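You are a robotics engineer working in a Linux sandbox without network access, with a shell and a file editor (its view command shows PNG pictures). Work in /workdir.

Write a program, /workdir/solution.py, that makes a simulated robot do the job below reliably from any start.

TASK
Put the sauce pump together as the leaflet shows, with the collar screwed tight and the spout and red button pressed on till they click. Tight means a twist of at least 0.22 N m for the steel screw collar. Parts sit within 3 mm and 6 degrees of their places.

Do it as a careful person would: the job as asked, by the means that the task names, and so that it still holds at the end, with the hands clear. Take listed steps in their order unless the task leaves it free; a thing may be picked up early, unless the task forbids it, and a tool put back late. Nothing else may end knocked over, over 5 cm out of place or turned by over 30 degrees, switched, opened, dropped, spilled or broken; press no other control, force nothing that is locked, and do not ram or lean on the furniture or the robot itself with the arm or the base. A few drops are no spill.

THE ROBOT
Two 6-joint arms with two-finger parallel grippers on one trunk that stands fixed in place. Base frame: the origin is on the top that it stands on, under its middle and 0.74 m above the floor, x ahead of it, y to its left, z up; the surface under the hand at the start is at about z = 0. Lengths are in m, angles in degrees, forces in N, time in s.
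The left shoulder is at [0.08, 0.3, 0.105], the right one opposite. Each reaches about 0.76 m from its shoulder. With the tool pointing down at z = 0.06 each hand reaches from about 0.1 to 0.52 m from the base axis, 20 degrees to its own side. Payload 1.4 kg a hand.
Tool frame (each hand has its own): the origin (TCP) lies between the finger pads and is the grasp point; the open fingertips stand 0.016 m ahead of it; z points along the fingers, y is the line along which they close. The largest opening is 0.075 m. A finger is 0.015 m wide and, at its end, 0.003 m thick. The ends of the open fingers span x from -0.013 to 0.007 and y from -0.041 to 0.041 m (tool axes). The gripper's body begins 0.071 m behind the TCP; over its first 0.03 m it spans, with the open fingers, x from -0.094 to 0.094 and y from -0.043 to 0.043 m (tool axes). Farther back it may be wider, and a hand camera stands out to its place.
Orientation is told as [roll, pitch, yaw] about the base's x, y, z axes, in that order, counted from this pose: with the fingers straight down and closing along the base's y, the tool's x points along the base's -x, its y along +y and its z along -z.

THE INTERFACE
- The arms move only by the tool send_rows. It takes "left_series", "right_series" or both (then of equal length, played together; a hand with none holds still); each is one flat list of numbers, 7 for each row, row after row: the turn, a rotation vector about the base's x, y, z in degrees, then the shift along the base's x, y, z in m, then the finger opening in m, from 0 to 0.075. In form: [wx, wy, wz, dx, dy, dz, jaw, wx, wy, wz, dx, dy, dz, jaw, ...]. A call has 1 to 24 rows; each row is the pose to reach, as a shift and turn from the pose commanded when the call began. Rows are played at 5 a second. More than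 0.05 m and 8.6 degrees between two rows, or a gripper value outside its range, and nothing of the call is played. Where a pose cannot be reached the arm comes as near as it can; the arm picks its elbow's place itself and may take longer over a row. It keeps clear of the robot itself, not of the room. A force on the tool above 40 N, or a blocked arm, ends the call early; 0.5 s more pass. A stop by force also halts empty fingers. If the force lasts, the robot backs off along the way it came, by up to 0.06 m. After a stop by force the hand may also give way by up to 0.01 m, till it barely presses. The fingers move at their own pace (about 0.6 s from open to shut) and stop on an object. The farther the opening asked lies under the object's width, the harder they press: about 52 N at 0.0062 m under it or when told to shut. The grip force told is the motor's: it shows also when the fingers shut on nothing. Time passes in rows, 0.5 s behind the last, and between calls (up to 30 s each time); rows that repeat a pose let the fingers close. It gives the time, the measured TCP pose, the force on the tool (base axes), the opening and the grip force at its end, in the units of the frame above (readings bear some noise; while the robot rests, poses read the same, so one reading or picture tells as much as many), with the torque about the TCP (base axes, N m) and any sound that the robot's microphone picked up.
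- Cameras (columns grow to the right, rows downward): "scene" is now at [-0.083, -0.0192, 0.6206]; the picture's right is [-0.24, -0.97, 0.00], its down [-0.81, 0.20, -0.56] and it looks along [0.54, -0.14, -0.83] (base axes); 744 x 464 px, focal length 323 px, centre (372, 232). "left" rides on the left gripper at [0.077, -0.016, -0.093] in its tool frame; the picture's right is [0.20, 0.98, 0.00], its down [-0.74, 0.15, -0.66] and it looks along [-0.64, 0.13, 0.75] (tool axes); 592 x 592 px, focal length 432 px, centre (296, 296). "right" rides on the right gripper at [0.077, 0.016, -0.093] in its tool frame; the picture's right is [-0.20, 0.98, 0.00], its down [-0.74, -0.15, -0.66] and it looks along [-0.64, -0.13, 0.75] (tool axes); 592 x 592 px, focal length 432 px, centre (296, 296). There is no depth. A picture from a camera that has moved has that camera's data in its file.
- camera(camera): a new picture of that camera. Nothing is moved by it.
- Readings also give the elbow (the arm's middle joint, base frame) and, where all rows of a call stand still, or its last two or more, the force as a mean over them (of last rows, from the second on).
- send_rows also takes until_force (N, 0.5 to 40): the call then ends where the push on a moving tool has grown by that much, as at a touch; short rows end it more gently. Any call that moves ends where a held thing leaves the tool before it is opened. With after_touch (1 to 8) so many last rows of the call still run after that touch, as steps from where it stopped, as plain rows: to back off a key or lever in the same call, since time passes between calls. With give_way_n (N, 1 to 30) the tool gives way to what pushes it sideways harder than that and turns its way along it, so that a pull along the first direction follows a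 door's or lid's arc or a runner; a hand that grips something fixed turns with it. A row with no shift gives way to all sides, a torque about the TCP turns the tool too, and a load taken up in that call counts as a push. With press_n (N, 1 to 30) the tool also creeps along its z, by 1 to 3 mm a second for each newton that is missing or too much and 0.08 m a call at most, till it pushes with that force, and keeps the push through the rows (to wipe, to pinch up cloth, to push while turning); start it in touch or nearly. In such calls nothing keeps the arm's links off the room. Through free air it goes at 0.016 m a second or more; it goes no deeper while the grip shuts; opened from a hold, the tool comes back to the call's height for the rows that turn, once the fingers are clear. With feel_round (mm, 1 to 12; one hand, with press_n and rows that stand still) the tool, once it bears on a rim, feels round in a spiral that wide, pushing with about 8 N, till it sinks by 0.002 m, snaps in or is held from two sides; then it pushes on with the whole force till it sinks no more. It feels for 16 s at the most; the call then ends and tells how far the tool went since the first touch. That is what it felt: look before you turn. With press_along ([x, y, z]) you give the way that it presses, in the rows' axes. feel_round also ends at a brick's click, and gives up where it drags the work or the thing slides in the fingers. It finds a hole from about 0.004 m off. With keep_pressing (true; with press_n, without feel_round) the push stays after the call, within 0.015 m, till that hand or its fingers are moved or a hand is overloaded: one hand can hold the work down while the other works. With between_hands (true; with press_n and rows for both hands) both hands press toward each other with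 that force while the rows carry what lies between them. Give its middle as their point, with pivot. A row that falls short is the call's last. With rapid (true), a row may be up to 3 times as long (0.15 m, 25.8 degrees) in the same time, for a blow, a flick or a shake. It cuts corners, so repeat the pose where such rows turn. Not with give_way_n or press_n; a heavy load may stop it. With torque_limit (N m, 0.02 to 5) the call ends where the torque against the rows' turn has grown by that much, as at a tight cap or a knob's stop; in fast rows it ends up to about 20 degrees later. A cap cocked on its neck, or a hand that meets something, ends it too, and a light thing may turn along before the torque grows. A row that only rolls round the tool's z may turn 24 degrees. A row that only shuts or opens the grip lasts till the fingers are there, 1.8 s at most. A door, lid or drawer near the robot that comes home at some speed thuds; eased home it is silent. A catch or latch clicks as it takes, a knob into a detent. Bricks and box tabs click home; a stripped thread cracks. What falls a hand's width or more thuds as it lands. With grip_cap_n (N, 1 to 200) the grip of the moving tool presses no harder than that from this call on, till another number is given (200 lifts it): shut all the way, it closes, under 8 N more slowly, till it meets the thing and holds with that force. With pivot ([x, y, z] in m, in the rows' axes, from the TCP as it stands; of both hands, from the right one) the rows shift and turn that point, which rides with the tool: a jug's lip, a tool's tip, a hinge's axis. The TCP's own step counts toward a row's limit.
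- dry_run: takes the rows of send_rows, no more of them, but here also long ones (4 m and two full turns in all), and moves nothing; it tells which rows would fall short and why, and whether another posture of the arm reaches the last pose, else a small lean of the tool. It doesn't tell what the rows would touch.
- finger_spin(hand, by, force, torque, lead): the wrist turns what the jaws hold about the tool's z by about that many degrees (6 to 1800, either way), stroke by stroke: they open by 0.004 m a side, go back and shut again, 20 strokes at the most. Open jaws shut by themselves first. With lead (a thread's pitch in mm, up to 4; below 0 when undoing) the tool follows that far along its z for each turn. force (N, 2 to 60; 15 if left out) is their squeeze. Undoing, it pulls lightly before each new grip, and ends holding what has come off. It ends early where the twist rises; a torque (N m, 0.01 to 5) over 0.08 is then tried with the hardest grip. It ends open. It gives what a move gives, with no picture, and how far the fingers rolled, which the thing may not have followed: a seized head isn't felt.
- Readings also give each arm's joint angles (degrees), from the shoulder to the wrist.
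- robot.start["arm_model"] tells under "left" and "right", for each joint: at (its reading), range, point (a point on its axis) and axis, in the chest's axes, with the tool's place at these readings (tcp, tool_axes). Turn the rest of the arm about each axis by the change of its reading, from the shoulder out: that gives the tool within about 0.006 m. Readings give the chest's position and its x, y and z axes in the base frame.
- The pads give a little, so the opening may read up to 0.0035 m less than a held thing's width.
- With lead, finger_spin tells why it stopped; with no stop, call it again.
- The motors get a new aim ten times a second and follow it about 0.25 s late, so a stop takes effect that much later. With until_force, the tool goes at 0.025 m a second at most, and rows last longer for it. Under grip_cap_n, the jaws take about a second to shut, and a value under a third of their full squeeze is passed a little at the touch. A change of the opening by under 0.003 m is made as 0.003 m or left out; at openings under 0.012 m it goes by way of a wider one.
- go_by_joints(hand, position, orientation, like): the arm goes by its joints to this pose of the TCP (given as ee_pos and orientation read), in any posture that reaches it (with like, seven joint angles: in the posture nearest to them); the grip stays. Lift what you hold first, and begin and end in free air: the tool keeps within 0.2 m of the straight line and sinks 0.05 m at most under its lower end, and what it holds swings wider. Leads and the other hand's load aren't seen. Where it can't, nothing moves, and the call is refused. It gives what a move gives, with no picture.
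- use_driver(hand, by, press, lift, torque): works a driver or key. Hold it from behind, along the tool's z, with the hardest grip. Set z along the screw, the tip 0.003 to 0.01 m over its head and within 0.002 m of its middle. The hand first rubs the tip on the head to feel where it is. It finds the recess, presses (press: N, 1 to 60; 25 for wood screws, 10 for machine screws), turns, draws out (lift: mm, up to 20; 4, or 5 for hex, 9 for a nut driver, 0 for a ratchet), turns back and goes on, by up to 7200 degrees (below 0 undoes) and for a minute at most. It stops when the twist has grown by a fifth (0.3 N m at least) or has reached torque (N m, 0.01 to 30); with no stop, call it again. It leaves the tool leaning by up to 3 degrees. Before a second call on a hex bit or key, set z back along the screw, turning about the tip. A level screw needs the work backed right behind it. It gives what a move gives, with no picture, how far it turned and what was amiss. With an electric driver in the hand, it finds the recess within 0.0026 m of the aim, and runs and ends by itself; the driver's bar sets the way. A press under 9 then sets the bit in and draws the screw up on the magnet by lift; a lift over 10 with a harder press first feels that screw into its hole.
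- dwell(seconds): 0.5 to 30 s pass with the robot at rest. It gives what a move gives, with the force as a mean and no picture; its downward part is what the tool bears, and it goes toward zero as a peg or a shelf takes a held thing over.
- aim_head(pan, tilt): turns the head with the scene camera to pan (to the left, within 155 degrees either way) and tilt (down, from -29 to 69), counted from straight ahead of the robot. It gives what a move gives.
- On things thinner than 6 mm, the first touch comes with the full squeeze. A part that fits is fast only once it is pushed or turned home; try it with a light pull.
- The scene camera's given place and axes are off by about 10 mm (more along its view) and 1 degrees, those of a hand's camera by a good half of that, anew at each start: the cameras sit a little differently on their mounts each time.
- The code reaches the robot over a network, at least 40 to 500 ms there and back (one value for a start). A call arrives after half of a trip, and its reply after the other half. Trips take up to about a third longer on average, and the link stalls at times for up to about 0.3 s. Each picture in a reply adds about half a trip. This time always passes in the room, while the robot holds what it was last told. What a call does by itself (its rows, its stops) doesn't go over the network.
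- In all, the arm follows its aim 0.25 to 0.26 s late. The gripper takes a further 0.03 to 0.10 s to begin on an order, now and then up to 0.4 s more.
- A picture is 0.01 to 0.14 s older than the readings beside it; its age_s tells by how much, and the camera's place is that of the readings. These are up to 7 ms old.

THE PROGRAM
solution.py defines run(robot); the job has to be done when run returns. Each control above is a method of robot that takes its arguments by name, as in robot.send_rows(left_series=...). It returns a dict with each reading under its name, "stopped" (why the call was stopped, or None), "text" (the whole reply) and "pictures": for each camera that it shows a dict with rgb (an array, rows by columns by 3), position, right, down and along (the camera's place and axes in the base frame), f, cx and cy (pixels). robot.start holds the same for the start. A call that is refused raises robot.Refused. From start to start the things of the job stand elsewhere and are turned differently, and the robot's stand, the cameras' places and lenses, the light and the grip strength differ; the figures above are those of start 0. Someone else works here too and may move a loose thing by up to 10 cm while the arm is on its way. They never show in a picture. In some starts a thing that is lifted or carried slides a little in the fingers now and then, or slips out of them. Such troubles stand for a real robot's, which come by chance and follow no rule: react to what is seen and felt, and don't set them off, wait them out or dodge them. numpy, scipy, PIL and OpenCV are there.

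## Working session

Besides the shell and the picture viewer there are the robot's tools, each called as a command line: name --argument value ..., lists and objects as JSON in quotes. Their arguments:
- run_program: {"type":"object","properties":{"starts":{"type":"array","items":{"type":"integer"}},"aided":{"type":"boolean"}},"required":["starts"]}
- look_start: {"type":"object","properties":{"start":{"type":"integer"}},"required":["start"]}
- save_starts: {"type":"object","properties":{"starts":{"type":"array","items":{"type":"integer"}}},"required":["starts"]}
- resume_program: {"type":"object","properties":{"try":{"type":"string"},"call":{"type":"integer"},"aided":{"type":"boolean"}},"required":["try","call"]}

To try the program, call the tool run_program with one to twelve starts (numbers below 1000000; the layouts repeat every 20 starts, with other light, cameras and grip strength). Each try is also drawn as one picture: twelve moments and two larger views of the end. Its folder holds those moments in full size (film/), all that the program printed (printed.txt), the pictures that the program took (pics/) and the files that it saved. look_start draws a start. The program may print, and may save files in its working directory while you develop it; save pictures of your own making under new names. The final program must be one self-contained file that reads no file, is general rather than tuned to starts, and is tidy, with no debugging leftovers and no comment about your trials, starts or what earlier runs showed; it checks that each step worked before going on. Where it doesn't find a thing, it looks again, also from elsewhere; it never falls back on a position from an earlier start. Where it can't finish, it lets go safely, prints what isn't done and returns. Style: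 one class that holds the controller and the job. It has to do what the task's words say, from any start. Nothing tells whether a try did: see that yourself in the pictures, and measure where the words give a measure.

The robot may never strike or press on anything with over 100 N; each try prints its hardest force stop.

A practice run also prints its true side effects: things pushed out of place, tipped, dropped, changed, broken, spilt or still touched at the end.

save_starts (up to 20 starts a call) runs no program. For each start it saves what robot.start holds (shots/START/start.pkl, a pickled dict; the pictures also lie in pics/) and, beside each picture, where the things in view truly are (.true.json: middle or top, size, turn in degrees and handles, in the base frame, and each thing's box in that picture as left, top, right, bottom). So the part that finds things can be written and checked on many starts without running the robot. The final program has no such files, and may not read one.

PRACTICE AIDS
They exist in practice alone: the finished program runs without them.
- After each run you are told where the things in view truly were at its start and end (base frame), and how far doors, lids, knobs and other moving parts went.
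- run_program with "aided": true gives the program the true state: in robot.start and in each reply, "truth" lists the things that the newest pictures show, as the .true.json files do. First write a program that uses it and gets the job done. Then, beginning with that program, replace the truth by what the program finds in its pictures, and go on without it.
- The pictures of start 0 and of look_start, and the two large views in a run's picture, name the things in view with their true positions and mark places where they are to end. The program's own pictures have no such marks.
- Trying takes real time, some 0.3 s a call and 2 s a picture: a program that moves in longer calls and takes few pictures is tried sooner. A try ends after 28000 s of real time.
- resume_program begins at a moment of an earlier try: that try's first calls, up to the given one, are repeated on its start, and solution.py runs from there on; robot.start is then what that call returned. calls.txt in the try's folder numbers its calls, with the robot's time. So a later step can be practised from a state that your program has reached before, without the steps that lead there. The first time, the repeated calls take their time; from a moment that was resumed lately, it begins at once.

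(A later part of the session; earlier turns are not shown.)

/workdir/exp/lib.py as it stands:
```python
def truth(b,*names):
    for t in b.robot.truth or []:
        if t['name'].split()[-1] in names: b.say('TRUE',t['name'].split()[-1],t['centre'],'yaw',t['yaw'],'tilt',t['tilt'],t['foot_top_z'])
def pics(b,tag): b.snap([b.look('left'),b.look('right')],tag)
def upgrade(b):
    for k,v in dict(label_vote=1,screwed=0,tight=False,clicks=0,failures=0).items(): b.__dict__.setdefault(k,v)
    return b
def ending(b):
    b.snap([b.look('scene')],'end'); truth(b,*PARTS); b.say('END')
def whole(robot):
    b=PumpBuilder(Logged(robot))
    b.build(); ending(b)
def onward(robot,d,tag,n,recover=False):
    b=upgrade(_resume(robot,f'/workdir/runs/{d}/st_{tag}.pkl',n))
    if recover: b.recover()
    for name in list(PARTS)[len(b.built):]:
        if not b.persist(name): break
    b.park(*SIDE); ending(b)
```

```bash
cd /workdir && for s in 16 28 41 51 62; do echo == $s; sed -n '/MARK survey/,$p' runs/035_start$s/dev.txt | grep -v "TRUE rest" | sed 's/^\[\([0-9]*\) [^]]*\]/\1/; s/  */ /g; s/ yaw.*//; s/find ball //; s/wall.*//' | awk '/TRUE ball/{k=$4$5$6; if(k==last) next; last=k} {print}' | cut -c1-90| tr '\n' ';'; echo; done
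```

```text
== 16
26 MARK survey ;26 take ball left 0.97 lean 10 False;29 seen 0.91 [ 0.6 -0.4 0. ] [ 0.3 -0.1 0. 0.1 0.1 -0.3 0.9 1.9 1.2];32 shut tcp [266.1 94.6 39.6] F [-0.2 0.7 0.4] T [-2. -2. -1.] w 36.1 g 13 | ;34 TROUBLE the left hand missed the ball;36 take ball left 0.97 lean 10 False;39 seen 0.88 [-0.6 0.8 0. ] [-0.1 0. 0.1 0.1 0.7 -0. -0.1 1.6 0.9];42 shut tcp [267.1 94.1 41.4] F [-0. 0.2 0.7] T [-2. 0. 1.] w 14.9 g 9 | ;43 TRUE ball [0.265, 0.09, 0.055];48 down tcp [331.6 170.4 30.9] F [-0.1 0.2 0.9] T [1. 5. 3.] w 14.9 g 9 | ;49 relaxed tcp [331.6 170.7 30.1] F [-0.7 -0.3 -0.4] T [5. 0. 1.] w 14.9 g 9 | ;51 SEEK 1;53 scene 6 [335. 166.5 12. ];53 TRUE ball [0.336, 0.167, 0.02];56 left 11 [ 86.5 393.3 0. ];59 left 5 [ 89.5 392.9 0. ];62 left 0 False;65 left 9 [338.6 168.8 12. ];68 left 0 False;71 left 0 False;74 left 14 [337. 169.1 12. ];78 right 11 [ 87.7 -387.9 0. ];81 right 8 [ 89.7 -387.7 0. ];84 right 9 [ 91.5 -383.8 0. ];87 right 0 False;90 right 5 [473.7 164.5 12. ];93 right 8 [492.3 98.6 0. ];96 right 0 False;97 MARK seek1 ;97 take ball left 0.97 lean 10 False;100 find jar scene 100 [397.3 -65.2 12. ];100 take ball left 0.97 lean 10 False;103 seen 0.69 [2.5 1.4 0. ] [ 0.3 -0.2 -0.1 -0.2 -0.1 -0. 2.4 1.4 0.8];106 shut tcp [336. 171.5 30.5] F [0.1 0.1 0.2] T [1. 1. 0.] w 14.7 g 12 | ;107 TRUE ball [0.336, 0.167, 0.044];112 down tcp [142.9 83.3 19.9] F [-1.3 1.6 3.9] T [ 2. -4. 6.] w 14.7 g 11 | ;113 relaxed tcp [142.8 83. 19.9] F [-0.2 1.3 0.3] T [ 2. -1. 1.] w 14.7 g 12 | ;115 SEEK 2;117 scene 26 [146.5 79.1 0. ];117 TRUE ball [0.145, 0.077, 0.008];120 left 11 [ 86.4 393.3 0. ];123 left 5 [ 89.8 392.9 0. ];126 left 0 False;129 left 16 [142.9 83. 0. ];132 left 0 False;135 left 0 False;138 left 0 False;142 right 11 [ 87.7 -387.8 0. ];145 right 6 [ 89.6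 -387.7 0. ];148 right 9 [ 91.5 -383.7 0. ];151 right 3 [ 146.2 -389.4 0. ];154 right 6 [488.8 138. 0. ];157 right 44 [146.6 78.9 0. ];160 right 0 False;161 MARK seek2 ;161 END ;
== 28
26 MARK survey ;26 take ball left 0.74 lean 10 False;29 seen 0.95 [-0. -0.2 0. ] [ 0.2 -0.2 -0. -0. 0. -0.3 0.9 1.8 -0.6];32 shut tcp [215.2 90.3 40.6] F [ 0.3 -0.5 0.7] T [0. 0. 0.] w 14.8 g 13 | ;33 TRUE ball [0.215, 0.091, 0.054];36 SEEK 0;38 scene 6 [ 85.1 -207.3 0. ];38 TRUE ball [0.215, 0.091, 0.03];41 left 0 False;44 left 0 False;47 left 0 False;50 left 0 False;53 left 0 False;56 left 0 False;59 left 0 False;63 right 11 [ 90.2 -391.5 0. ];66 right 5 [ 91.6 -390.4 0. ];69 right 9 [ 91.1 -387.4 0. ];72 right 0 False;75 right 0 False;78 right 0 False;81 right 0 False;82 MARK seek0 ;82 take ball left 0.74 lean 10 False;85 seen 0.94 [1.6 0.1 0. ] [ 0.2 -0.2 -0. -0. -0. -0.3 0.6 1.5 -0.8];88 shut tcp [214.3 91.2 41.1] F [ 0.1 -0.1 0. ] T [0. 1. 1.] w 14.8 g 10 | ;89 TRUE ball [0.216, 0.09, 0.054];94 down tcp [374.4 -53.7 31.2] F [-0.4 0.7 0.2] T [5. 1. 1.] w 14.8 g 10 | ;95 relaxed tcp [375.5 -55. 31.3] F [-1.5 1.7 -0.3] T [ 1. -3. -4.] w 14.8 g 10 | ;97 SEEK 1;99 scene 7 [ 85.7 208.5 0. ];99 TRUE ball [0.379, -0.057, 0.02];102 left 0 False;105 left 0 False;108 left 0 False;111 left 0 False;114 left 9 [382. -57.2 12. ];117 left 0 False;120 left 0 False;124 right 11 [ 90. -391.5 0. ];127 right 4 [ 91.7 -390.3 0. ];130 right 9 [ 91.2 -387.4 0. ];133 right 0 False;136 right 6 [215.1 103.4 12. ];139 right 20 [382.8 -57.9 12. ];142 right 22 [381.5 -56.6 12. ];143 MARK seek1 ;143 take ball right 0.76 lean 10 False;146 seen 0.72 [2.3 0.1 0. ] [-0. -0.1 -0. -0.1 -0.1 0. 0. -0.8 0.1];149 shut tcp [378.6 -57.4 30.5] F [-0.5 0. 0.4] T [ 4. -1. -2.] w 14.6 g 15 | ;150 TRUE ball [0.379, -0.058, 0.042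];155 down tcp [ 412.4 -516.2 18.5] F [ 1.6 -0.2 0.5] T [ 2. 7. -7.] w 14.6 g 15 | ;156 relaxed tcp [ 413.4 -517.4 18.8] F [ 0.8 -0.2 -0.2] T [0. 3. 1.] w 14.6 g 15 | ;158 SEEK 2;160 scene 7 [ 85.6 208.5 0. ];160 TRUE ball [0.417, -0.518, 0.008];163 left 0 False;166 left 0 False;169 left 4 [ 90.7 388.1 0. ];172 left 0 False;175 left 0 False;178 left 0 False;181 left 0 False;185 right 11 [ 90.1 -391.6 0. ];188 right 16 [ 421.3 -515.2 0. ];191 right 9 [ 91.3 -387.4 0. ];194 right 7 [423.3 -63.7 12. ];197 right 0 False;200 right 0 False;203 right 0 False;204 MARK seek2 ;204 END ;
== 41
26 MARK survey ;26 take ball right 0.95 lean 10 False;29 seen 0.9 [0. 0.1 0. ] [-0.1 0.2 0.2 0.3 -0. 0.1 -0.4 0.2 -1.1];33 shut tcp [210.7 29.8 39.8] F [-0.1 0.3 0.3] T [-2. 3. 3.] w 36.3 g 12 | ;35 TROUBLE the right hand missed the ball;37 take ball right 0.95 lean 10 False;40 seen 0.88 [ 0.7 -0.5 0. ] [-0.1 0.2 0.1 0.2 -0. 0.2 -0.8 0.2 -0.8];43 shut tcp [212. 29.5 40. ] F [0.1 1.2 0.4] T [0. 2. 2.] w 36.1 g 13 | ;45 TROUBLE the right hand missed the ball;47 take ball right 0.95 lean 10 False;50 seen 0.93 [ 0. -0.6 0. ] [-0. 0.2 0.1 0.2 -0.1 0.3 -1.7 0.5 -0.5];54 shut tcp [212.8 30.2 44. ] F [-0. 0.2 -0.1] T [-3. 1. -3.] w 14.7 g 14 | ;55 TRUE ball [0.214, 0.029, 0.051];60 down tcp [ 228.6 -514.9 19.7] F [-0.3 0.2 1.7] T [ 3. 3. -2.] w 14.7 g 14 | ;61 relaxed tcp [ 228.7 -514.7 19.9] F [-0.1 -1.3 1.2] T [4. 0. 3.] w 14.7 g 15 | ;63 SEEK 2;65 scene 11 [ 232.1 -517.4 0. ];65 TRUE ball [0.232, -0.515, 0.008];68 left 10 [ 84.5 393.5 0. ];71 left 4 [ 85.9 392.2 0. ];74 left 9 [ 92.1 388.2 0. ];77 left 0 False;80 left 0 False;83 left 0 False;86 left 0 False;90 right 29 [ 232.1 -518.1 0. ];93 right 27 [ 232. -518.5 0. ];96 right 26 [ 232.1 -517.9 0. ];99 right 0 False;102 right 0 False;105 right 0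 False;108 right 0 False;109 MARK seek2 ;109 END ;
== 51
26 MARK survey ;26 take ball left 0.88 lean 0 False;29 find collar scene 0 False;29 seen 0.59 [-0.1 -1.2 0. ] [ 0.3 -0. -0. -0. 0.4 -0.2 0.7 1.2 2.5];29 left 17 [261.1 68.5 22. ];32 shut tcp [262.4 67.5 40.3] F [ 0.4 -0.5 0.4] T [-3. 4. 1.] w 14.9 g 9 | ;33 TRUE ball [0.264, 0.068, 0.054];36 SEEK 0;38 scene 8 [106.7 199. 0. ];38 TRUE ball [0.105, 0.201, 0.008];41 left 11 [ 87.9 395.5 0. ];44 left 4 [ 91.9 389.7 0. ];47 left 8 [ 93.4 387.7 0. ];50 left 0 False;53 left 0 False;56 left 0 False;59 left 0 False;63 right 11 [ 86.5 -392. 0. ];66 right 12 [ 463.4 -374.8 12. ];69 right 9 [ 87.9 -388.4 0. ];72 right 0 False;75 right 26 [105.9 199.4 0. ];78 right 22 [105.2 199.2 0. ];81 right 4 [ 472.3 -355.7 12. ];82 MARK seek0 ;82 take ball left 0.63 lean 15 False;85 find collar scene 0 False;85 seen 0.95 [-0.4 -0.1 0. ] [ 0.5 0. -0. 0.1 0.1 -0.2 2.5 0.6 1.6];86 STOPPED tcp [115.8 197.5 48.9] F [ 0. -0.5 1.1] T [ 1. 1. -3.] w 45.9 g 0 | left hand o;87 STOPPED tcp [115.7 197.5 48.9] F [-0.1 0.8 0.6] T [ 0. -2. -1.] w 45.9 g 0 | left hand ;88 STOPPED tcp [115.7 197.5 48.9] F [-0.5 0.7 0.8] T [-3. -1. -3.] w 45.9 g 0 | left hand ;89 STOPPED tcp [115.7 197.6 48.9] F [0.8 0. 0.1] T [ 3. 0. -1.] w 45.9 g 0 | left hand out;90 STOPPED tcp [115.7 197.6 48.9] F [ 0.4 -0.7 -0.2] T [ 1. 4. -3.] w 45.9 g 0 | left hand;91 STOPPED tcp [115.7 197.6 48.8] F [0.2 0.4 0.9] T [ 2. -3. -1.] w 45.9 g 0 | left hand o;92 STOPPED tcp [115.7 197.6 48.8] F [-0.5 -0.1 0.1] T [ 2. -1. 0.] w 45.9 g 0 | left hand ;93 STOPPED tcp [115.7 197.6 48.8] F [ 0.7 0.5 -0.1] T [1. 3. 2.] w 45.9 g 0 | left hand ou;93 shut tcp [115.7 197.6 48.8] F [ 0.7 0.5 -0.1] T [1. 3. 2.] w 45.9 g 0 | left hand out o;95 STOPPED tcp [115.3 197.5 48.9] F [ 0.4 -1. 0. ] T [ 2. 0. -1.]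 w 45.9 g 0 | left hand o;95 TROUBLE the left hand missed the ball;97 take ball left 0.63 lean 15 False;100 find collar scene 0 False;100 seen 0.9 [-0.3 -0. 0. ] [ 0.5 0. -0. 0.1 0. -0.2 2.3 0.4 1.8];101 STOPPED tcp [114.9 198.4 51.8] F [1.3 0. 1.6] T [ 3. -3. 0.] w 45.9 g 0 | left hand ou;102 STOPPED tcp [114.9 198.6 51.9] F [ 0.8 -0.4 -0.9] T [ 3. -2. -2.] w 45.9 g 0 | left ha;103 STOPPED tcp [114.9 198.6 51.9] F [ 0.2 -0.5 0.7] T [ 7. 3. -1.] w 45.9 g 0 | left hand;104 STOPPED tcp [114.9 198.6 51.9] F [ 0.7 -0.4 0.5] T [ 4. -3. 2.] w 45.9 g 0 | left hand;105 STOPPED tcp [114.9 198.6 51.9] F [ 0.4 -0.3 -0.2] T [ 1. 0. -2.] w 45.9 g 0 | left han;106 STOPPED tcp [114.9 198.6 51.9] F [-0.7 0.3 0.6] T [ 1. 0. -1.] w 45.9 g 0 | left hand ;107 STOPPED tcp [114.9 198.6 51.9] F [ 1.2 0. -1.4] T [3. 0. 1.] w 45.9 g 0 | left hand ou;108 STOPPED tcp [114.8 198.6 51.9] F [ 0.7 0.2 -0.3] T [5. 2. 4.] w 45.9 g 0 | left hand o;108 shut tcp [114.8 198.6 51.9] F [ 0.7 0.2 -0.3] T [5. 2. 4.] w 45.9 g 0 | left hand out ;110 TROUBLE the left hand missed the ball;112 END ;
== 62
26 MARK survey ;26 take ball left 0.82 lean 20 False;30 seen 0.78 [-0.2 0.7 0. ] [ 0.3 -0.2 -0.2 -0.2 -0.5 -0.2 2. 0.2 -0.1];34 shut tcp [269.7 262.5 42. ] F [-0. -0.4 -0.4] T [-3. -1. -2.] w 14.6 g 15 | ;35 TRUE ball [0.27, 0.257, 0.055];38 SEEK 0;41 scene 4 [495.3 270.8 0. ];41 TRUE ball [0.262, 0.25, 0.031];44 left 0 False;47 left 0 False;50 left 6 [ 93. 387.2 0. ];53 left 0 False;56 left 0 False;59 left 0 False;62 left 0 False;66 right 11 [ 86.4 -392. 0. ];69 right 6 [ 88.7 -388.2 0. ];72 right 11 [ 92.4 -387.8 0. ];75 right 0 False;78 right 11 [492.1 161. 0. ];81 right 0 False;84 right 0 False;85 MARK seek0 ;85 take ball left 0.85 lean 15 False;88 seen 0.86 [2.7 0.5 0. ] [ 0.3 -0.2 -0.1 -0.2 -0.6 -0.1 1.4 -0.5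 -0.1];91 shut tcp [263.7 253.1 41.3] F [-0.1 0.1 0.6] T [ 0. 2. -2.] w 14.9 g 12 | ;92 TRUE ball [0.263, 0.249, 0.057];97 down tcp [297.6 -87.3 31.4] F [-0.3 0.9 0.3] T [-2. 3. 1.] w 14.9 g 11 | ;98 relaxed tcp [297.2 -88.2 31.6] F [-1. 2.1 -0.6] T [ 1. -2. 1.] w 14.9 g 12 | ;100 SEEK 1;102 scene 0 False;102 TRUE ball [0.301, -0.091, 0.02];105 left 5 [209.2 313. 0. ];108 left 0 False;111 left 7 [ 92.8 387.5 0. ];114 left 0 False;117 left 20 [303.2 -91.2 12. ];120 left 5 [492.2 -3.3 0. ];123 left 0 False;127 right 11 [ 86.6 -392.1 0. ];130 right 7 [ 88.6 -388.2 0. ];133 right 10 [ 92.7 -387.9 0. ];136 right 0 False;139 right 2 [477.6 103.9 12. ];142 right 13 [304.1 -96.2 12. ];145 right 0 False;146 MARK seek1 ;146 take ball right 0.97 lean 10 False;149 seen 0.68 [ 0.6 -1.4 0. ] [-0.2 -0.2 -0.1 -0.2 -0.4 0.1 0.5 -1.4 -0. ];152 shut tcp [300.3 -94. 30. ] F [-0. -0. 0.3] T [-3. 2. 0.] w 14.9 g 11 | ;153 TRUE ball [0.3, -0.09, 0.043];158 down tcp [148.3 25.5 20.2] F [ 0.1 -1.2 3.2] T [0. 5. 3.] w 14.9 g 11 | ;159 relaxed tcp [147.4 27.3 20.7] F [ 0.1 -0.5 0. ] T [ 0. 3. -1.] w 14.9 g 11 | ;161 SEEK 2;163 scene 26 [152.1 32.7 0. ];163 TRUE ball [0.149, 0.033, 0.008];166 left 0 False;169 left 0 False;172 left 8 [ 92.8 387.6 0. ];175 left 54 [151.8 32.3 0. ];178 left 0 False;181 left 42 [151.8 33.3 0. ];184 left 0 False;188 right 11 [ 86.6 -392. 0. ];191 right 6 [ 88.5 -388.5 0. ];194 right 11 [ 92.7 -387.7 0. ];197 right 26 [152.6 32.7 0. ];200 right 0 False;203 right 0 False;206 right 0 False;207 MARK seek2 ;207 END ;
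```

```bash
cd /workdir && ls && wc -l src/*.py && cat build.py mk.sh ed.py
```

```text
__pycache__
build.py
cams.pkl
cams2.pkl
core.py
data.py
dev.py
devlog.py
dv.sh
ed.py
exp
exp0.py
fing.pkl
fing.py
kin.py
lg.py
mk.sh
mon.sh
mon.txt
mont.py
pics
rp.py
runs
sh.pkl
sh.py
shots
solution.py
src
src_034
start0
t1.py
t2.py
t3.py
t4.py
t5.py
t6.py
t7.py
t_arm.py
t_ball.py
t_cal.py
t_find.py
t_look.py
t_mount.py
t_noz.py
t_plan.py
t_s7.py
t_s7b.py
t_servo.py
t_slip.py
t_x.py
t_y.py
t_z.py
tr.py
v
vis0.py
viz.py
   417 src/a_geom.py
   381 src/b_vision.py
   153 src/c_motion.py
   277 src/d_see.py
   158 src/e_plan.py
   114 src/f_job.py
   145 src/g_parts.py
   233 src/h_job.py
  1878 total
import sys,glob,re
src=''.join(open(f).read() for f in sorted(glob.glob('/workdir/src/[a-z]_*.py')))
open('/workdir/core.py','w').write(src+'\n'+open('/workdir/dev.py').read())
if len(sys.argv)>1:
    src+='\n\nimport sys; sys.path.insert(0,"/workdir")\n'+open('/workdir/dev.py').read()+'\n'+(open(sys.argv[2]).read() if len(sys.argv)>2 else '')
else:
    src=''.join(l for l in src.splitlines(True) if not l.rstrip().endswith('# dev'))
open('/workdir/solution.py','w').write(src)
cat /workdir/exp/lib.py - > /workdir/exp/cur.py && cd /workdir && python3 build.py dev exp/cur.py
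def sub(f,a,b):
    import glob
    f=glob.glob(f'/workdir/src/{f}_*.py')[0] if len(f)==1 else f
    s=open(f).read(); assert s.count(a)==1,(f,a,s.count(a)); open(f,'w').write(s.replace(a,b))
def meth(f,name,new):
    """replace a method or function"""
    import glob,re
    f=glob.glob(f'/workdir/src/{f}_*.py')[0] if len(f)==1 else f
    s=open(f).read(); m=re.search(r'^( *)def '+name+r'\(',s,re.M); ind=m.group(1)
    e=re.search(r'\n\n+(?='+(ind+r'\S|\S' if ind else r'\S')+')',s[m.start():]); end=m.start()+e.start() if e else len(s.rstrip('\n'))
    open(f,'w').write(s[:m.start()]+new.strip('\n')+s[end:] if new else s[:m.start()]+s[end:].lstrip('\n'))
```

```bash
cd /workdir && cat src/a_geom.py src/c_motion.py
```

```text
"""Put a sauce pump together with two arms: jar, lid, barrel, ball, spring, piston, collar, spout, button.

Things are found by fitting their known shapes to the edges in the pictures. The same fits calibrate
the arms, and steer each part over its place while the idle hand watches from the side.
Poses are 4 x 4 matrices, lengths are in m and angles in degrees.
"""
from collections import namedtuple
from functools import lru_cache
from itertools import islice, product
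from types import SimpleNamespace

import cv2
import numpy as np
from numpy.linalg import inv, norm
from scipy.optimize import least_squares
from scipy.spatial.distance import cdist
from scipy.spatial.transform import Rotation

X, Y, Z = np.eye(3)
SIDE = {"left": 1, "right": -1}
OTHER = {"left": "right", "right": "left"}


# ---------------------------------------------------------------------------------------------- poses

def unit(v):
    return np.asarray(v, float) / (norm(v, axis=-1, keepdims=True) + 1e-12)


def pose(place=(0, 0, 0), turn=np.eye(3)):
    """A pose, or a stack of them, from a place and a rotation matrix."""
    place, turn = np.asarray(place, float), np.asarray(turn, float)
    out = np.zeros(np.broadcast_shapes(place.shape[:-1], turn.shape[:-2]) + (4, 4))
    out[..., :3, :3], out[..., :3, 3], out[..., 3, 3] = turn, place, 1
    return out


def spin(axis, degrees):
    """The rotation about an axis by an angle, or a stack of them."""
    x, y, z = unit(axis)
    cross = np.array([[0, -z, y], [z, 0, -x], [-y, x, 0]])
    angle = np.radians(degrees)[..., None, None]
    return np.eye(3) + np.sin(angle) * cross + (1 - np.cos(angle)) * (cross @ cross)


def turned(axis, degrees):
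    return pose(turn=spin(axis, degrees))


def turn_of(vector):
    return Rotation.from_rotvec(vector, degrees=True).as_matrix()


def vector_of(turn):
    return Rotation.from_matrix(turn[..., :3, :3]).as_rotvec(degrees=True)


def carry(frame, points):
    """Points given in a frame, or in each of a stack of frames, as seen from outside."""
    points = np.asarray(points, float)
    origin = frame[..., :3, 3] if points.ndim == 1 else frame[..., None, :3, 3]
    return points @ np.swapaxes(frame[..., :3, :3], -1, -2) + origin


def nudged(frame, step, pivot=(0, 0, 0)):
    """The frame shifted by step[:3] and turned by step[3:] about one of its points, in the outer axes."""
    centre = carry(frame, pivot)
    return pose(centre + step[..., :3], turn_of(step[..., 3:])) @ pose(-centre) @ frame


def between(first, last, share):
    """The poses at these shares of the straight way from one pose to another."""
    share = np.asarray(share, float)
    twist = vector_of(last[:3, :3] @ first[:3, :3].T)
    return pose(first[:3, 3] + share[..., None] * (last - first)[:3, 3], spin(twist, share * norm(twist)) @ first[:3, :3])


def bearing(direction):
    return np.degrees(np.arctan2(direction[..., 1], direction[..., 0]))


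def slant(frame):
    return np.degrees(np.arccos(np.clip(frame[..., 2, 2], -1, 1)))


def wrapped(degrees, period=360):
    return (degrees + period / 2) % period - period / 2


def ramp(value, low, high):
    return np.clip((value - low) / (high - low), 0, 1)


def tool_turn(azimuth, lean):
    """The tool's axes when its fingers point down, leaning towards an azimuth with the camera behind."""
    return spin(Z, np.asarray(azimuth, float)) @ spin(Y, -np.asarray(lean, float)) @ np.diag([-1., 1, -1])


# ----------------------------------------------------------------------------------------------- arms

UPPER_ARM, FOREARM, FOREARM_RISE, WRIST = 0.264, 0.245, 0.060, 0.074
SHOULDER = np.array([0.02, 0, 0.105])
TOOL = pose((0.1663, 0, -0.0441), spin(Y, 90))
JOINT_LOW = np.array([-140, -86, -66, -86, -80, -115.])
JOINT_HIGH = np.array([140, 116, 83, 86, 80, 115.])
LINK_RADII = np.repeat([0.04, 0.048, 0.053, 0.034, 0.05, 0.04], [1, 1, 2, 6, 1, 11])


def arm_foot(hand):
    return np.array([0.06, 0.3 * SIDE[hand], 0])


def forward(joints):
    """The tool's pose, and the two ends of the post, upper arm, forearm and wrist motor, from the arm's foot."""
    q = np.asarray(joints, float)
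    shoulder = turned(Z, q[..., 0]) @ pose(SHOULDER, spin(Y, q[..., 1]))
    elbow = shoulder @ pose(UPPER_ARM * Z, spin(Y, q[..., 2]))
    wrist = elbow @ pose((FOREARM, 0, FOREARM_RISE), spin(Y, q[..., 3]))
    hand = wrist @ pose(WRIST * X, spin(Z, q[..., 4]) @ spin(X, q[..., 5]))
    ends = [carry(shoulder, 0 * Z) * (1, 1, 0), carry(shoulder, 0 * Z), carry(shoulder, 0 * Z), carry(elbow, 0 * Z),
            carry(elbow, FOREARM_RISE * Z), carry(wrist, 0 * Z), carry(wrist, WRIST * X), carry(wrist, WRIST * X + 0.065 * Z)]
    return hand @ TOOL, np.stack(ends, -2)


def inverse(tool):
    """The joint angles for a tool pose given from the arm's foot; NaN where it is too far."""
    hand = tool @ inv(TOOL)
    swing = bearing(hand[..., :3, 3])
    hand = turned(Z, -swing) @ hand
    pitch = np.arctan2(-hand[..., 2, 0], hand[..., 0, 0])
    yaw = np.arcsin(np.clip(hand[..., 1, 0], -1, 1))
    roll = np.arctan2(-hand[..., 1, 2], hand[..., 1, 1])
    out = hand[..., 0, 3] - WRIST * np.cos(pitch) - SHOULDER[0]
    up = hand[..., 2, 3] + WRIST * np.sin(pitch) - SHOULDER[2]
    length = np.hypot(FOREARM, FOREARM_RISE)
    cosine = (out ** 2 + up ** 2 - UPPER_ARM ** 2 - length ** 2) / (2 * UPPER_ARM * length)
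    bend = np.arccos(np.where(np.abs(cosine) < 1, cosine, np.nan))
    shoulder = np.arctan2(out, up) - np.arctan2(length * np.sin(bend), UPPER_ARM + length * np.cos(bend))
    elbow = bend - np.arctan2(FOREARM, FOREARM_RISE)
    angles = np.degrees([shoulder, elbow, pitch - shoulder - elbow, yaw, roll])
    return np.stack([swing, *wrapped(angles)], -1)


def joint_room(joints):
    """Degrees left to the nearest end of a joint's range; negative where the pose is out of reach."""
    return np.nan_to_num(np.minimum(joints - JOINT_LOW, JOINT_HIGH - joints).min(-1), nan=-99)


def joint_way(stops, step):
    """Joint angles along straight legs between the stops, so close that the tool goes a step at the most."""
    way = [np.array(stops[:1])]
    for first, last in zip(stops, stops[1:]):
        tools = forward(np.linspace(first, last, 11))[0]
        shift = norm(np.diff(tools[:, :3, 3], axis=0), axis=1).max()
        turn = norm(vector_of(tools[1:] @ inv(tools[:-1])), axis=1).max()
        way.append(np.linspace(first, last, 2 + int(10 * max(shift, turn / 200) / step))[1:])
    return np.vstack(way)


OPEN = 0.075
# Cross-sections of a finger from its tip back: z, highest x, lowest x, inner y, outer y.
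FINGER = np.array([[16, 6.3, -4.2, 0.3, 3.1], [8, 7.2, -10.6, 0, 3.9], [-3, 6.9, -20.4, 0.3, 6], [-15, 7.6, -31, 1, 8.1],
                   [-30, 7.4, -44.1, 1.8, 14.7], [-45, 7.5, -56, 2.4, 20.9], [-60, 7.6, -68, 3, 26.6],
                   [-71, 7.6, -80, 3, 28]]) / 1000


def finger_corners(opening):
    """The corners of both fingers' cross-sections in the tool frame: finger, section, corner, xyz."""
    return np.array([[[(row[i], side * (opening / 2 + row[j]), row[0]) for i in (1, 2) for j in (3, 4)]
                      for row in FINGER] for side in (1, -1)])


def beads(first, last, count, radius):
    return np.c_[np.linspace(first, last, count), np.full(count, radius)]


def body_beads(hand):
    """Spheres (x, y, z, radius) that wrap the gripper's body and its camera, in the tool frame."""
    camera = (0.084, -0.017 * SIDE[hand], -0.101)
    plate = [beads((-0.081, y, -0.086), (0, y, -0.086), 5, 0.016) for y in (-0.031, 0, 0.031)]
    return np.vstack([*plate, beads(camera, camera, 1, 0.017), beads((-0.01, 0, -0.125), camera, 8, 0.008),
                      beads((-0.044, 0, -0.115), (-0.044, 0, -0.166), 3, 0.037)])


def finger_points(opening):
    """Points on both fingers, in the tool frame."""
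    corners = finger_corners(opening)
    edges = np.concatenate([corners, (corners[:, 1:] + corners[:, :-1]) / 2], 1)
    faces = [edges[:, 2:, :2] * share + edges[:, 2:, 2:] * (1 - share) for share in (1 / 3, 2 / 3)]
    return np.vstack([points.reshape(-1, 3) for points in (edges, *faces)])


def thinned(radii):
    """Which spheres to keep for a rough test: all that have a size, and a third of the bare points."""
    return (radii > 0) | (np.arange(len(radii)) % 3 == 0)


def link_beads(ends):
    """Spheres that wrap an arm's post, upper arm, forearm and wrist motor, from their ends."""
    parts = [np.linspace(ends[..., 2 * k, :], ends[..., 2 * k + 1, :], count, axis=-2) for k, count in enumerate((3, 8, 8, 3))]
    centres = np.concatenate(parts, -2)
    return np.concatenate([centres, 0 * centres[..., :1] + LINK_RADII[:, None]], -1)


def own_gap(spheres, tools, ends):
    """The least gap from spheres that ride on a tool to its arm's post and upper arm, in each of a stack of postures."""
    own = carry(inv(tools), link_beads(ends)[:, :11, :3])
    gaps = cdist(own.reshape(-1, 3), spheres[:, :3]) - spheres[:, 3]
    return (gaps.min(1).reshape(len(own), -1) - LINK_RADII[:11]).min(1) - 0.005


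# --------------------------------------------------------------------------------------------- things

# A piece is a rounded rectangle (half sides a and b, grown by radius) drawn out from low to high along z.
Piece = namedtuple("Piece", "radius low high bore a b frame", defaults=(0, 0, 0, None))
BOARD_TOP = 0.012
SHAPES = {
    "board": (Piece(0.001, 0, 0.0114, 0, 0.129, 0.379),),
    "leaflet": (Piece(0.001, -0.001, 0, 0, 0.149, 0.209, pose((0.0748, 0, 0.137), spin(Y, -60))),),
    "jar": (Piece(0.012, 0.002, 0.112, 0.0095, 0.048, 0.038),),
    "lid": (Piece(0.0085, 0.0005, 0.009, 0, 0.048, 0.038), Piece(0.0197, 0.012, 0.0338, 0.0155),
            Piece(0.014, 0.0092, 0.0118, 0, 0.048, 0.038)),
    "barrel": (Piece(0.015, 0.0008, 0.099), Piece(0.019, 0.0985, 0.105, 0.0124)),
    "rest": (Piece(0.02, 0.0005, 0.0103),),
    "ball": (Piece(0.008, 0, 0.016),),
    "spring": (Piece(0.0116, 0.0003, 0.0543),),
    "piston": (Piece(0.0119, 0.0007, 0.0145), Piece(0.0058, 0.0145, 0.0795)),
    "collar": (Piece(0.0245, 0.0007, 0.0248), Piece(0.023, 0.025, 0.026, 0.0064)),
    "spout": (Piece(0.016, 0.0008, 0.0257), Piece(0.0045, 0.026, 0.0337),
              Piece(0.0046, 0.015, 0.066, frame=pose((0, 0, 0.02), spin(X, 90))),
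              Piece(0.0045, 0.002, 0.0145, frame=pose((0, -0.066, 0.02), spin(X, 146)))),
    "button": (Piece(0.02, 0.0008, 0.012), Piece(0.017, 0.0149, 0.015)),
}


# How each part is handled, in the order of the leaflet. seat is the height of its foot over the jar's when it is in
# place. pinch is the height on the part that is gripped, depths tell how far ahead of the TCP that may lie.
Part = namedtuple("Part", "base seat width pinch depths lean")
PARTS = {
    "jar": Part("board", 0, 0.0025, 0.096, (0.004,), 20),
    "lid": Part("jar", 0.104, 0.0394, 0.0255, (0.007,), 25),
    "barrel": Part("lid", 0.041, 0.038, 0.102, (0.008, 0.0115), 35),
    "ball": Part("barrel", 0.047, 0.016, 0.008, (0.0105, 0.012), 10),
    "spring": Part("barrel", 0.063, 0.024, 0.042, (0.004, 0.0115), 35),
    "piston": Part("barrel", 0.118, 0.0116, 0.063, (0.002, 0.0115), 35),
    "collar": Part("piston", 0.125, 0.049, 0.0145, (0.007, 0.011, 0.015), 30),
    "spout": Part("piston", 0.184, 0.032, 0.0145, (0.007, 0.011, 0.015), 35),
    "button": Part("spout", 0.21, 0.04, 0.01, (0.0105, 0.013), 35),
}
PERIOD = {"jar": 180, "lid": 180, "spout": 360}  # the turn after which a thing that isn't round looks the same
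SLENDER = ("barrel", "spring", "piston")
HOLLOW = {"collar": 0.021}  # how far a part passes over the top of its base before it meets it


def hold(name, azimuth, lean, depth):
    """The tool's pose in the frame of a part that it grips."""
    return pose(Z * PARTS[name].pinch, tool_turn(azimuth, lean)) @ pose(-np.multiply.outer(depth, Z))


BALL_HOLD = hold("ball", 0, 30, 0.011)  # the ball has no upright, so it is seated like this however it was taken


@lru_cache(maxsize=16)
def holds(name):
    """All holds of a part, by place and kind, and how well each suits it.

    The jar is held by a wall, the others round their axis. The last two places on the spout are on its nozzle.
    """
    part = PARTS[name]
    leans = np.arange(-110, 111, 10) + part.lean % 10 if name in SLENDER else np.arange(-25, 61, 5)
    leans, depths = np.array(list(product(leans, part.depths))).T
    liking = 1 - np.abs(leans - part.lean) / 200 - (depths - part.depths[0]) * 15
    if name == "jar":
        walls = [turned(Z, 90 * k) @ pose((0.0488, 0.0588)[k % 2] * Y) for k in range(4)]
        return np.array([wall @ hold(name, azimuth, leans, depths) for wall in walls for azimuth in (0, 180)]), liking
    grid = hold(name, np.arange(0, 360, 10)[:, None], leans, depths)
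    if name == "spout":
        grid = np.concatenate([grid, pose((0, -0.05, 0.0055)) @ grid[[9, 27]]])
        liking = liking - 0.3 * np.abs(grid[..., 1, 1]) - 0.5 * by_nozzle(grid)
    if name == "ball":  # finger tips that touch its rest push it away
        liking = liking * ramp(carry(grid, finger_points(part.width))[..., 2].min(-1), -0.001, 0.002) ** 2
    inner = finger_corners(0.004)[:, :5, ::2]
    inner = np.linspace(*np.moveaxis(np.linspace(inner[:, :-1], inner[:, 1:], 4), 3, 0), 10).reshape(-1, 3)
    inner = inner + np.sign(inner) * Y * span(name, grid)[..., None, None] / 2
    return grid, liking * (distance(name, carry(grid, inner)).min(-1) > 0.0012)


def by_nozzle(held):
    return held[..., 1, 3] < -0.03


def span(name, held):
    """How far apart the fingers are in a hold."""
    return np.where(by_nozzle(held) & (name == "spout"), 0.009, PARTS[name].width)


def gape(name):
    return min(PARTS[name].width + 0.03, OPEN)


def entry(name):
    """The height of a part's foot over the jar's when it is level with the top of its base."""
    return PARTS[PARTS[name].base].seat + 2 * middle(PARTS[name].base)[2]


def release_height(name, held):
    """The height of a part's foot at which it is let go: in its seat, or with the fingers just over its base."""
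    tips = carry(held, finger_points(PARTS[name].width))[..., 2].min(-1)
    return np.maximum(PARTS[name].seat, (entry(name) + 0.004 - tips) * (name in ("ball", *SLENDER)))


def alike(name, frame):
    """A thing's pose, and for the spring also the one with its ends swapped."""
    return [frame, frame @ pose(2 * middle(name), spin(X, 180))] if name == "spring" else [frame]


def middle(name):
    return Z * max(piece.high for piece in SHAPES[name][:2]) / 2


def within(piece, points):
    return points if piece.frame is None else (points - piece.frame[:3, 3]) @ piece.frame[:3, :3]


def without(piece, points):
    return points if piece.frame is None else carry(piece.frame, points)


@lru_cache(maxsize=4096)
def rim(radius, a, b, step):
    """Points about a step apart round a rounded rectangle, and the outward normals there."""
    count = max(3, int(np.pi / 2 * radius / step))
    points, normals = [], []
    for k, (sx, sy) in enumerate(((1, 1), (-1, 1), (-1, -1), (1, -1))):
        angle = (k + (np.arange(count) + 0.5) / count) * np.pi / 2
        normals.append(np.c_[np.cos(angle), np.sin(angle)])
        points.append(normals[-1] * radius + (sx * a, sy * b))
        half, out = (a, b)[k % 2], np.array(((0, 1), (-1, 0), (0, -1), (1, 0))[k], float)
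        along = np.linspace(-half, half, 2 * int(2 * half / step) + 1)[1::2]
        normals.append(np.tile(out, (len(along), 1)))
        points.append(out * ((b, a)[k % 2] + radius) + along[:, None] * np.abs(out[::-1]))
    return np.vstack(points), np.vstack(normals)


def at_height(points, height):
    return np.column_stack([points, np.full(len(points), height)])


@lru_cache(maxsize=64)
def skin(name):
    """Points on a thing's surface, one array for each piece."""
    out = []
    for piece in SHAPES[name]:
        ring = rim(piece.radius, piece.a, piece.b, 0.006 + piece.b / 8)[0]
        heights = np.linspace(piece.low, piece.high, 2 + int((piece.high - piece.low) / 0.012))
        out.append(without(piece, np.vstack([at_height(ring, height) for height in heights])))
    return out


@lru_cache(maxsize=64)
def core(name):
    """Points well inside a thing."""
    out = []
    for piece in SHAPES[name]:
        ring = rim(piece.radius, piece.a, piece.b, 0.012 + piece.b / 3)[0] * 0.7
        heights = np.linspace(piece.low, piece.high, 3 + int((piece.high - piece.low) / 0.015))[1:-1]
        out += [without(piece, at_height(ring, height)) for height in heights]
    return np.vstack(out)


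@lru_cache(maxsize=64)
def size(name):
    return norm(np.vstack(skin(name)) - middle(name), axis=1).max()


def distance(name, points, hollow=False):
    """The signed distance from points, given in a thing's frame, to the thing."""
    out = np.inf
    for piece in SHAPES[name]:
        local = within(piece, points)
        x, y = np.abs(local[..., 0]) - piece.a, np.abs(local[..., 1]) - piece.b
        core = np.hypot(np.maximum(x, 0), np.maximum(y, 0)) + np.minimum(np.maximum(x, y), 0)
        side = np.maximum(core - piece.radius, piece.bore - core) if hollow else core - piece.radius
        end = np.maximum(piece.low - local[..., 2], local[..., 2] - piece.high)
        out = np.minimum(out, np.hypot(np.maximum(side, 0), np.maximum(end, 0)) + np.minimum(np.maximum(side, end), 0))
    return out


def floor_under(board, points, inset=0):
    """The height of the board or the table under points."""
    piece, local = SHAPES["board"][0], carry(inv(board), points)
    return BOARD_TOP * (np.abs(local[..., :2]) < np.array([piece.a, piece.b]) + piece.radius - inset).all(-1)


def board_edge(board, point):
    """How far a point lies inside the board's nearest edge, and that edge's outward direction."""
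    piece, local = SHAPES["board"][0], carry(inv(board), point)
    depth = np.array([piece.a, piece.b]) - np.abs(local[:2])
    k = depth.argmin()
    return depth[k], board[:3, k] * np.sign(local[k])


def same_place(name, first, second, slack=1):
    """Whether two poses of a thing are about the same, given its symmetry."""
    step = inv(first) @ second
    tip = min(slant(step), 180 - slant(step)) if name == "spring" else slant(step) * (name != "ball")
    twist = wrapped(bearing(step[:3, 0]), PERIOD[name]) if name in PERIOD else 0
    return max(norm(carry(step, middle(name)) - middle(name)) / 0.005, tip / 10, abs(twist) / 8) < slack


def lowest(name, frame):
    return carry(frame, np.vstack(skin(name)))[..., 2].min(-1) - SHAPES[name][0].low


def laid(name, frame, floor):
    """The pose lowered or raised till the thing's lowest point is at the floor's height."""
    return pose(Z * (floor - lowest(name, frame))[..., None]) @ frame


# ------------------------------------------------------------------------------------------ the robot

def stance(hand, swing, reach, height, lean, roll=0):
    """A tool pose told from the arm's foot; swing and roll count towards the other arm."""
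    swing, roll = -SIDE[hand] * swing, -SIDE[hand] * roll
    return pose(arm_foot(hand) + spin(Z, swing) @ (reach * X) + height * Z, tool_turn(swing, lean) @ spin(Z, roll))


PARKED, TUCKED = (0, 0.26, 0.35, 53), (0, 0.15, 0.24, 35)
SURVEY = ((25, 0.22, 0.24, 27, 0), (65, 0.24, 0.23, 27, 40), (62, 0.43, 0.25, 38, 0), (45, 0.31, 0.22, 23, -40))
LOOKOUTS = ((-30, 0.18, 0.2, 20, 80), (-10, 0.22, 0.2, 15, 100), (10, 0.22, 0.2, 15, 100), (70, 0.18, 0.2, 30, 100),
            (70, 0.4, 0.2, 20, 0), (60, 0.28, 0.2, 15, -20), (20, 0.28, 0.2, 15, 20))
BACK_OFF, LIFT = pose(-0.06 * Z), pose(0.025 * Z)
WORK_PLACE = (0.28, 0)
HOVER = 0.02
CLEAR = 20  # how clearly a thing has to show for a search to end
NECK = 0.137 * Z
MAST = beads((0, 0, 0.03), (-0.06, 0, 0.5), 10, 0.085)
STIFFNESS = np.radians([80, 80, 80, 10, 10, 10])  # N m for each degree
FRICTION = np.array([0.1, 0.18, 0.18, 0.16, 0.16, 0.12])
FINDING_ORDER = ("lid", "jar", "button", "piston", "spout", "barrel", "collar", "rest", "spring")
LANDMARKS = ("board", "leaflet")
SCENE_SPREAD = np.array([0.01, 0.01, 0.015, 1, 1, 1])
ARM_SPREAD = np.array([1, 0.7, 0.7, 5, 1, 3, 0.003, 0.003, 0.003])
PLAY_SPREAD = np.array([0.001, 0.001, 0.001, 0.3, 0.3, 0.3])
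DRIFT_SPREAD = np.array([0.5, 0.3, 0.3, 0.4, 0.4, 0.4, 0.002, 0.002, 0.002])
PUMP_SPREAD = np.array([0.003, 0.003, 0, 0, 0, 2])
SEAT_SPREAD = np.array([0.002, 0.002, 0.003, 2, 2, 2])
THREAD, PITCH = 0.0095, 0.003
TIGHT = 0.36  # N m: the twist asked for, with a margin for the joints' friction


class PumpBuilder:
    """Holds what is known of the arms and the things, and does the job."""

    def __init__(self, robot):
        self.robot, self.reading = robot, robot.start
        self.opening = dict.fromkeys(SIDE, OPEN)
        self.first_joints = {hand: self.joints(hand) for hand in SIDE}
        self.trim = {hand: np.zeros(9) for hand in SIDE}  # six joint offsets and a shift of the arm
        self.calibrated = dict(self.trim)  # the trim that suits all postures
        self.told_mount = {hand: inv(self.read_tool(hand)) @ told_pose(robot.start["pictures"][hand]) for hand in SIDE}
        self.mount = {"scene": np.eye(4), **self.told_mount}
        self.aimed = dict(self.first_joints)  # the joint readings that each arm was last sent to
        self.heading = dict.fromkeys(SIDE, np.zeros(6))  # the way that each joint last turned
        self.things = {}  # name: pose
        self.refuted = {}  # name: places where a close look didn't show the thing
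        self.built = []  # the names of the parts that are in their places
        self.load = None  # the hand that holds a part, its name, and its pose in the tool frame
        self.label_vote = 0  # how surely the jar's label is on the side where its pose has it
        self.clicks = 0
        self.failures = 0  # at the present part
        self.chance = np.random.default_rng(0)

    # ---- readings and true poses

    def act(self, control, **arguments):
        self.reading = getattr(self.robot, control)(**arguments)
        self.clicks += any(sound in self.reading.get("heard", "") for sound in ("click", "snap"))
        if self.load and self.reading[self.load.hand + "_width"] < 0.6 * self.load.width - 0.001:
            hand, name, self.load = self.load.hand, self.load.name, None
            raise RuntimeError(f"the {name} slipped out of the {hand} hand")
        return self.reading["stopped"] or "out of reach" in self.reading["text"]

    def read_tool(self, hand):
        turn = Rotation.from_euler("xyz", self.reading[hand + "_orientation"], degrees=True).as_matrix()
        return pose(self.reading[hand + "_ee_pos"], turn @ tool_turn(0, 0))

    def joints(self, hand):
        return inverse(pose(-arm_foot(hand)) @ self.read_tool(hand))

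    def shift(self, hand, trim):
        """The shift that goes with an arm's joint offsets, which leave the start place of the tool about as read."""
        first = self.first_joints[hand]
        return trim[..., 6:] + (forward(first)[0] - forward(first + trim[..., :6])[0])[..., :3, 3]

    def arm(self, hand, joints, step=0):
        """The true tool pose and the true ends of the links at these joint readings."""
        trim = self.trim[hand] + step
        shift, (tool, ends) = self.shift(hand, trim), forward(joints + trim[..., :6])
        shares = np.array([0, 0, 0, 0.5, 0.5, 1, 1, 1])[:, None]
        return pose(arm_foot(hand) + shift) @ tool, arm_foot(hand) + ends + shift[..., None, :] * shares

    def tool(self, hand):
        return self.arm(hand, self.joints(hand))[0]

    def solve(self, hand, tool):
        """The joint readings at which the tool truly has this pose."""
        return inverse(pose(-arm_foot(hand) - self.shift(hand, self.trim[hand])) @ tool) - self.trim[hand][:6]

    # ---- moves

    def play(self, hand, joints, touching=False, **options):
        """Go through these joint readings, one for each row. Tells whether the robot stopped early.

        In free air the rows count from where the tool has got to, which makes up for the arm's sag; in touch they
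        count from its last aim. Friction holds each joint back by a little, so one that turns round is given that more.
        """
        if np.isnan(joints).any():
            raise RuntimeError(f"the {hand} hand can't reach that far")
        joints = np.clip(joints, JOINT_LOW, JOINT_HIGH)
        joints = joint_way([self.aimed[hand] if touching else self.joints(hand), *joints, joints[-1]], 0.036)[1:]
        for first in range(0, len(joints), 24):
            start = self.aimed[hand] if touching or first else self.joints(hand)
            aims, before = np.array(joints[first:first + 24]), self.heading[hand]
            self.aimed[hand] = aims[-1].copy()
            for aim, change in zip(aims, np.diff([start, *aims], axis=0)):
                self.heading[hand] = np.where(np.abs(change) > 0.08, np.sign(change), self.heading[hand])
                aim += (self.heading[hand] - before) * FRICTION
            now, aims = forward(start)[0], forward(aims)[0]
            rows = np.c_[vector_of(aims @ inv(now)), (aims - now)[:, :3, 3], np.full(len(aims), self.opening[hand])]
            if self.act("send_rows", **{hand + "_series": rows.ravel().tolist()}, **options):
                self.heading[hand], self.aimed[hand] = np.zeros(6), self.joints(hand)
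                self.tell(hand, 'STOPPED')  # dev
                return True
        return False

    def line(self, hand, tools, step, turn=7):
        """Joint readings, a step and a turn apart at the most, that take the tool along straight lines through these poses."""
        way = [tools[0]]
        for goal in tools[1:]:
            count = 1 + int(max(norm((goal - way[-1])[:3, 3]) / step, norm(vector_of(goal @ inv(way[-1]))) / turn))
            way.extend(between(way[-1], goal, np.arange(1, count + 1) / count))
        return self.solve(hand, np.array(way[1:]))

    def glide(self, hand, goal, step=0.025):
        """Move the tool in a straight line through free air."""
        return self.play(hand, self.line(hand, [self.tool(hand), goal], step))

    def press(self, hand, joints, point, force=0, **options):
        """Go through these joint readings in touch, with one of the tool's points bearing straight down.

        The joints are springs, so each one's aim is set beyond its place by its share of the force.
        """
        places = carry(self.arm(hand, joints[:, None] + np.eye(7)[:, 1:] / 1000)[0], point)
        levers = np.degrees(places[:, :1, 2] - places[:, 1:, 2]) * 1000
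        return self.play(hand, joints + levers * force / STIFFNESS, True, **options)

    def relax(self, hand, weight=0):
        """Stop pushing, or stop bearing a weight, where the hand has got to."""
        self.press(hand, self.joints(hand)[None].repeat(2, 0), np.zeros(3), weight)

    def settle(self, hand, goal, point=(0, 0, 0), within=0.0009):
        """Bring the tool to a pose, and go on correcting till one of its points is near enough. Tells how far off it ends."""
        for _ in range(7):
            self.glide(hand, goal, 0.006)
            miss = norm(carry(goal - self.tool(hand), point) * (1, 1, 0.5))
            if miss < within:
                break
        return miss
```

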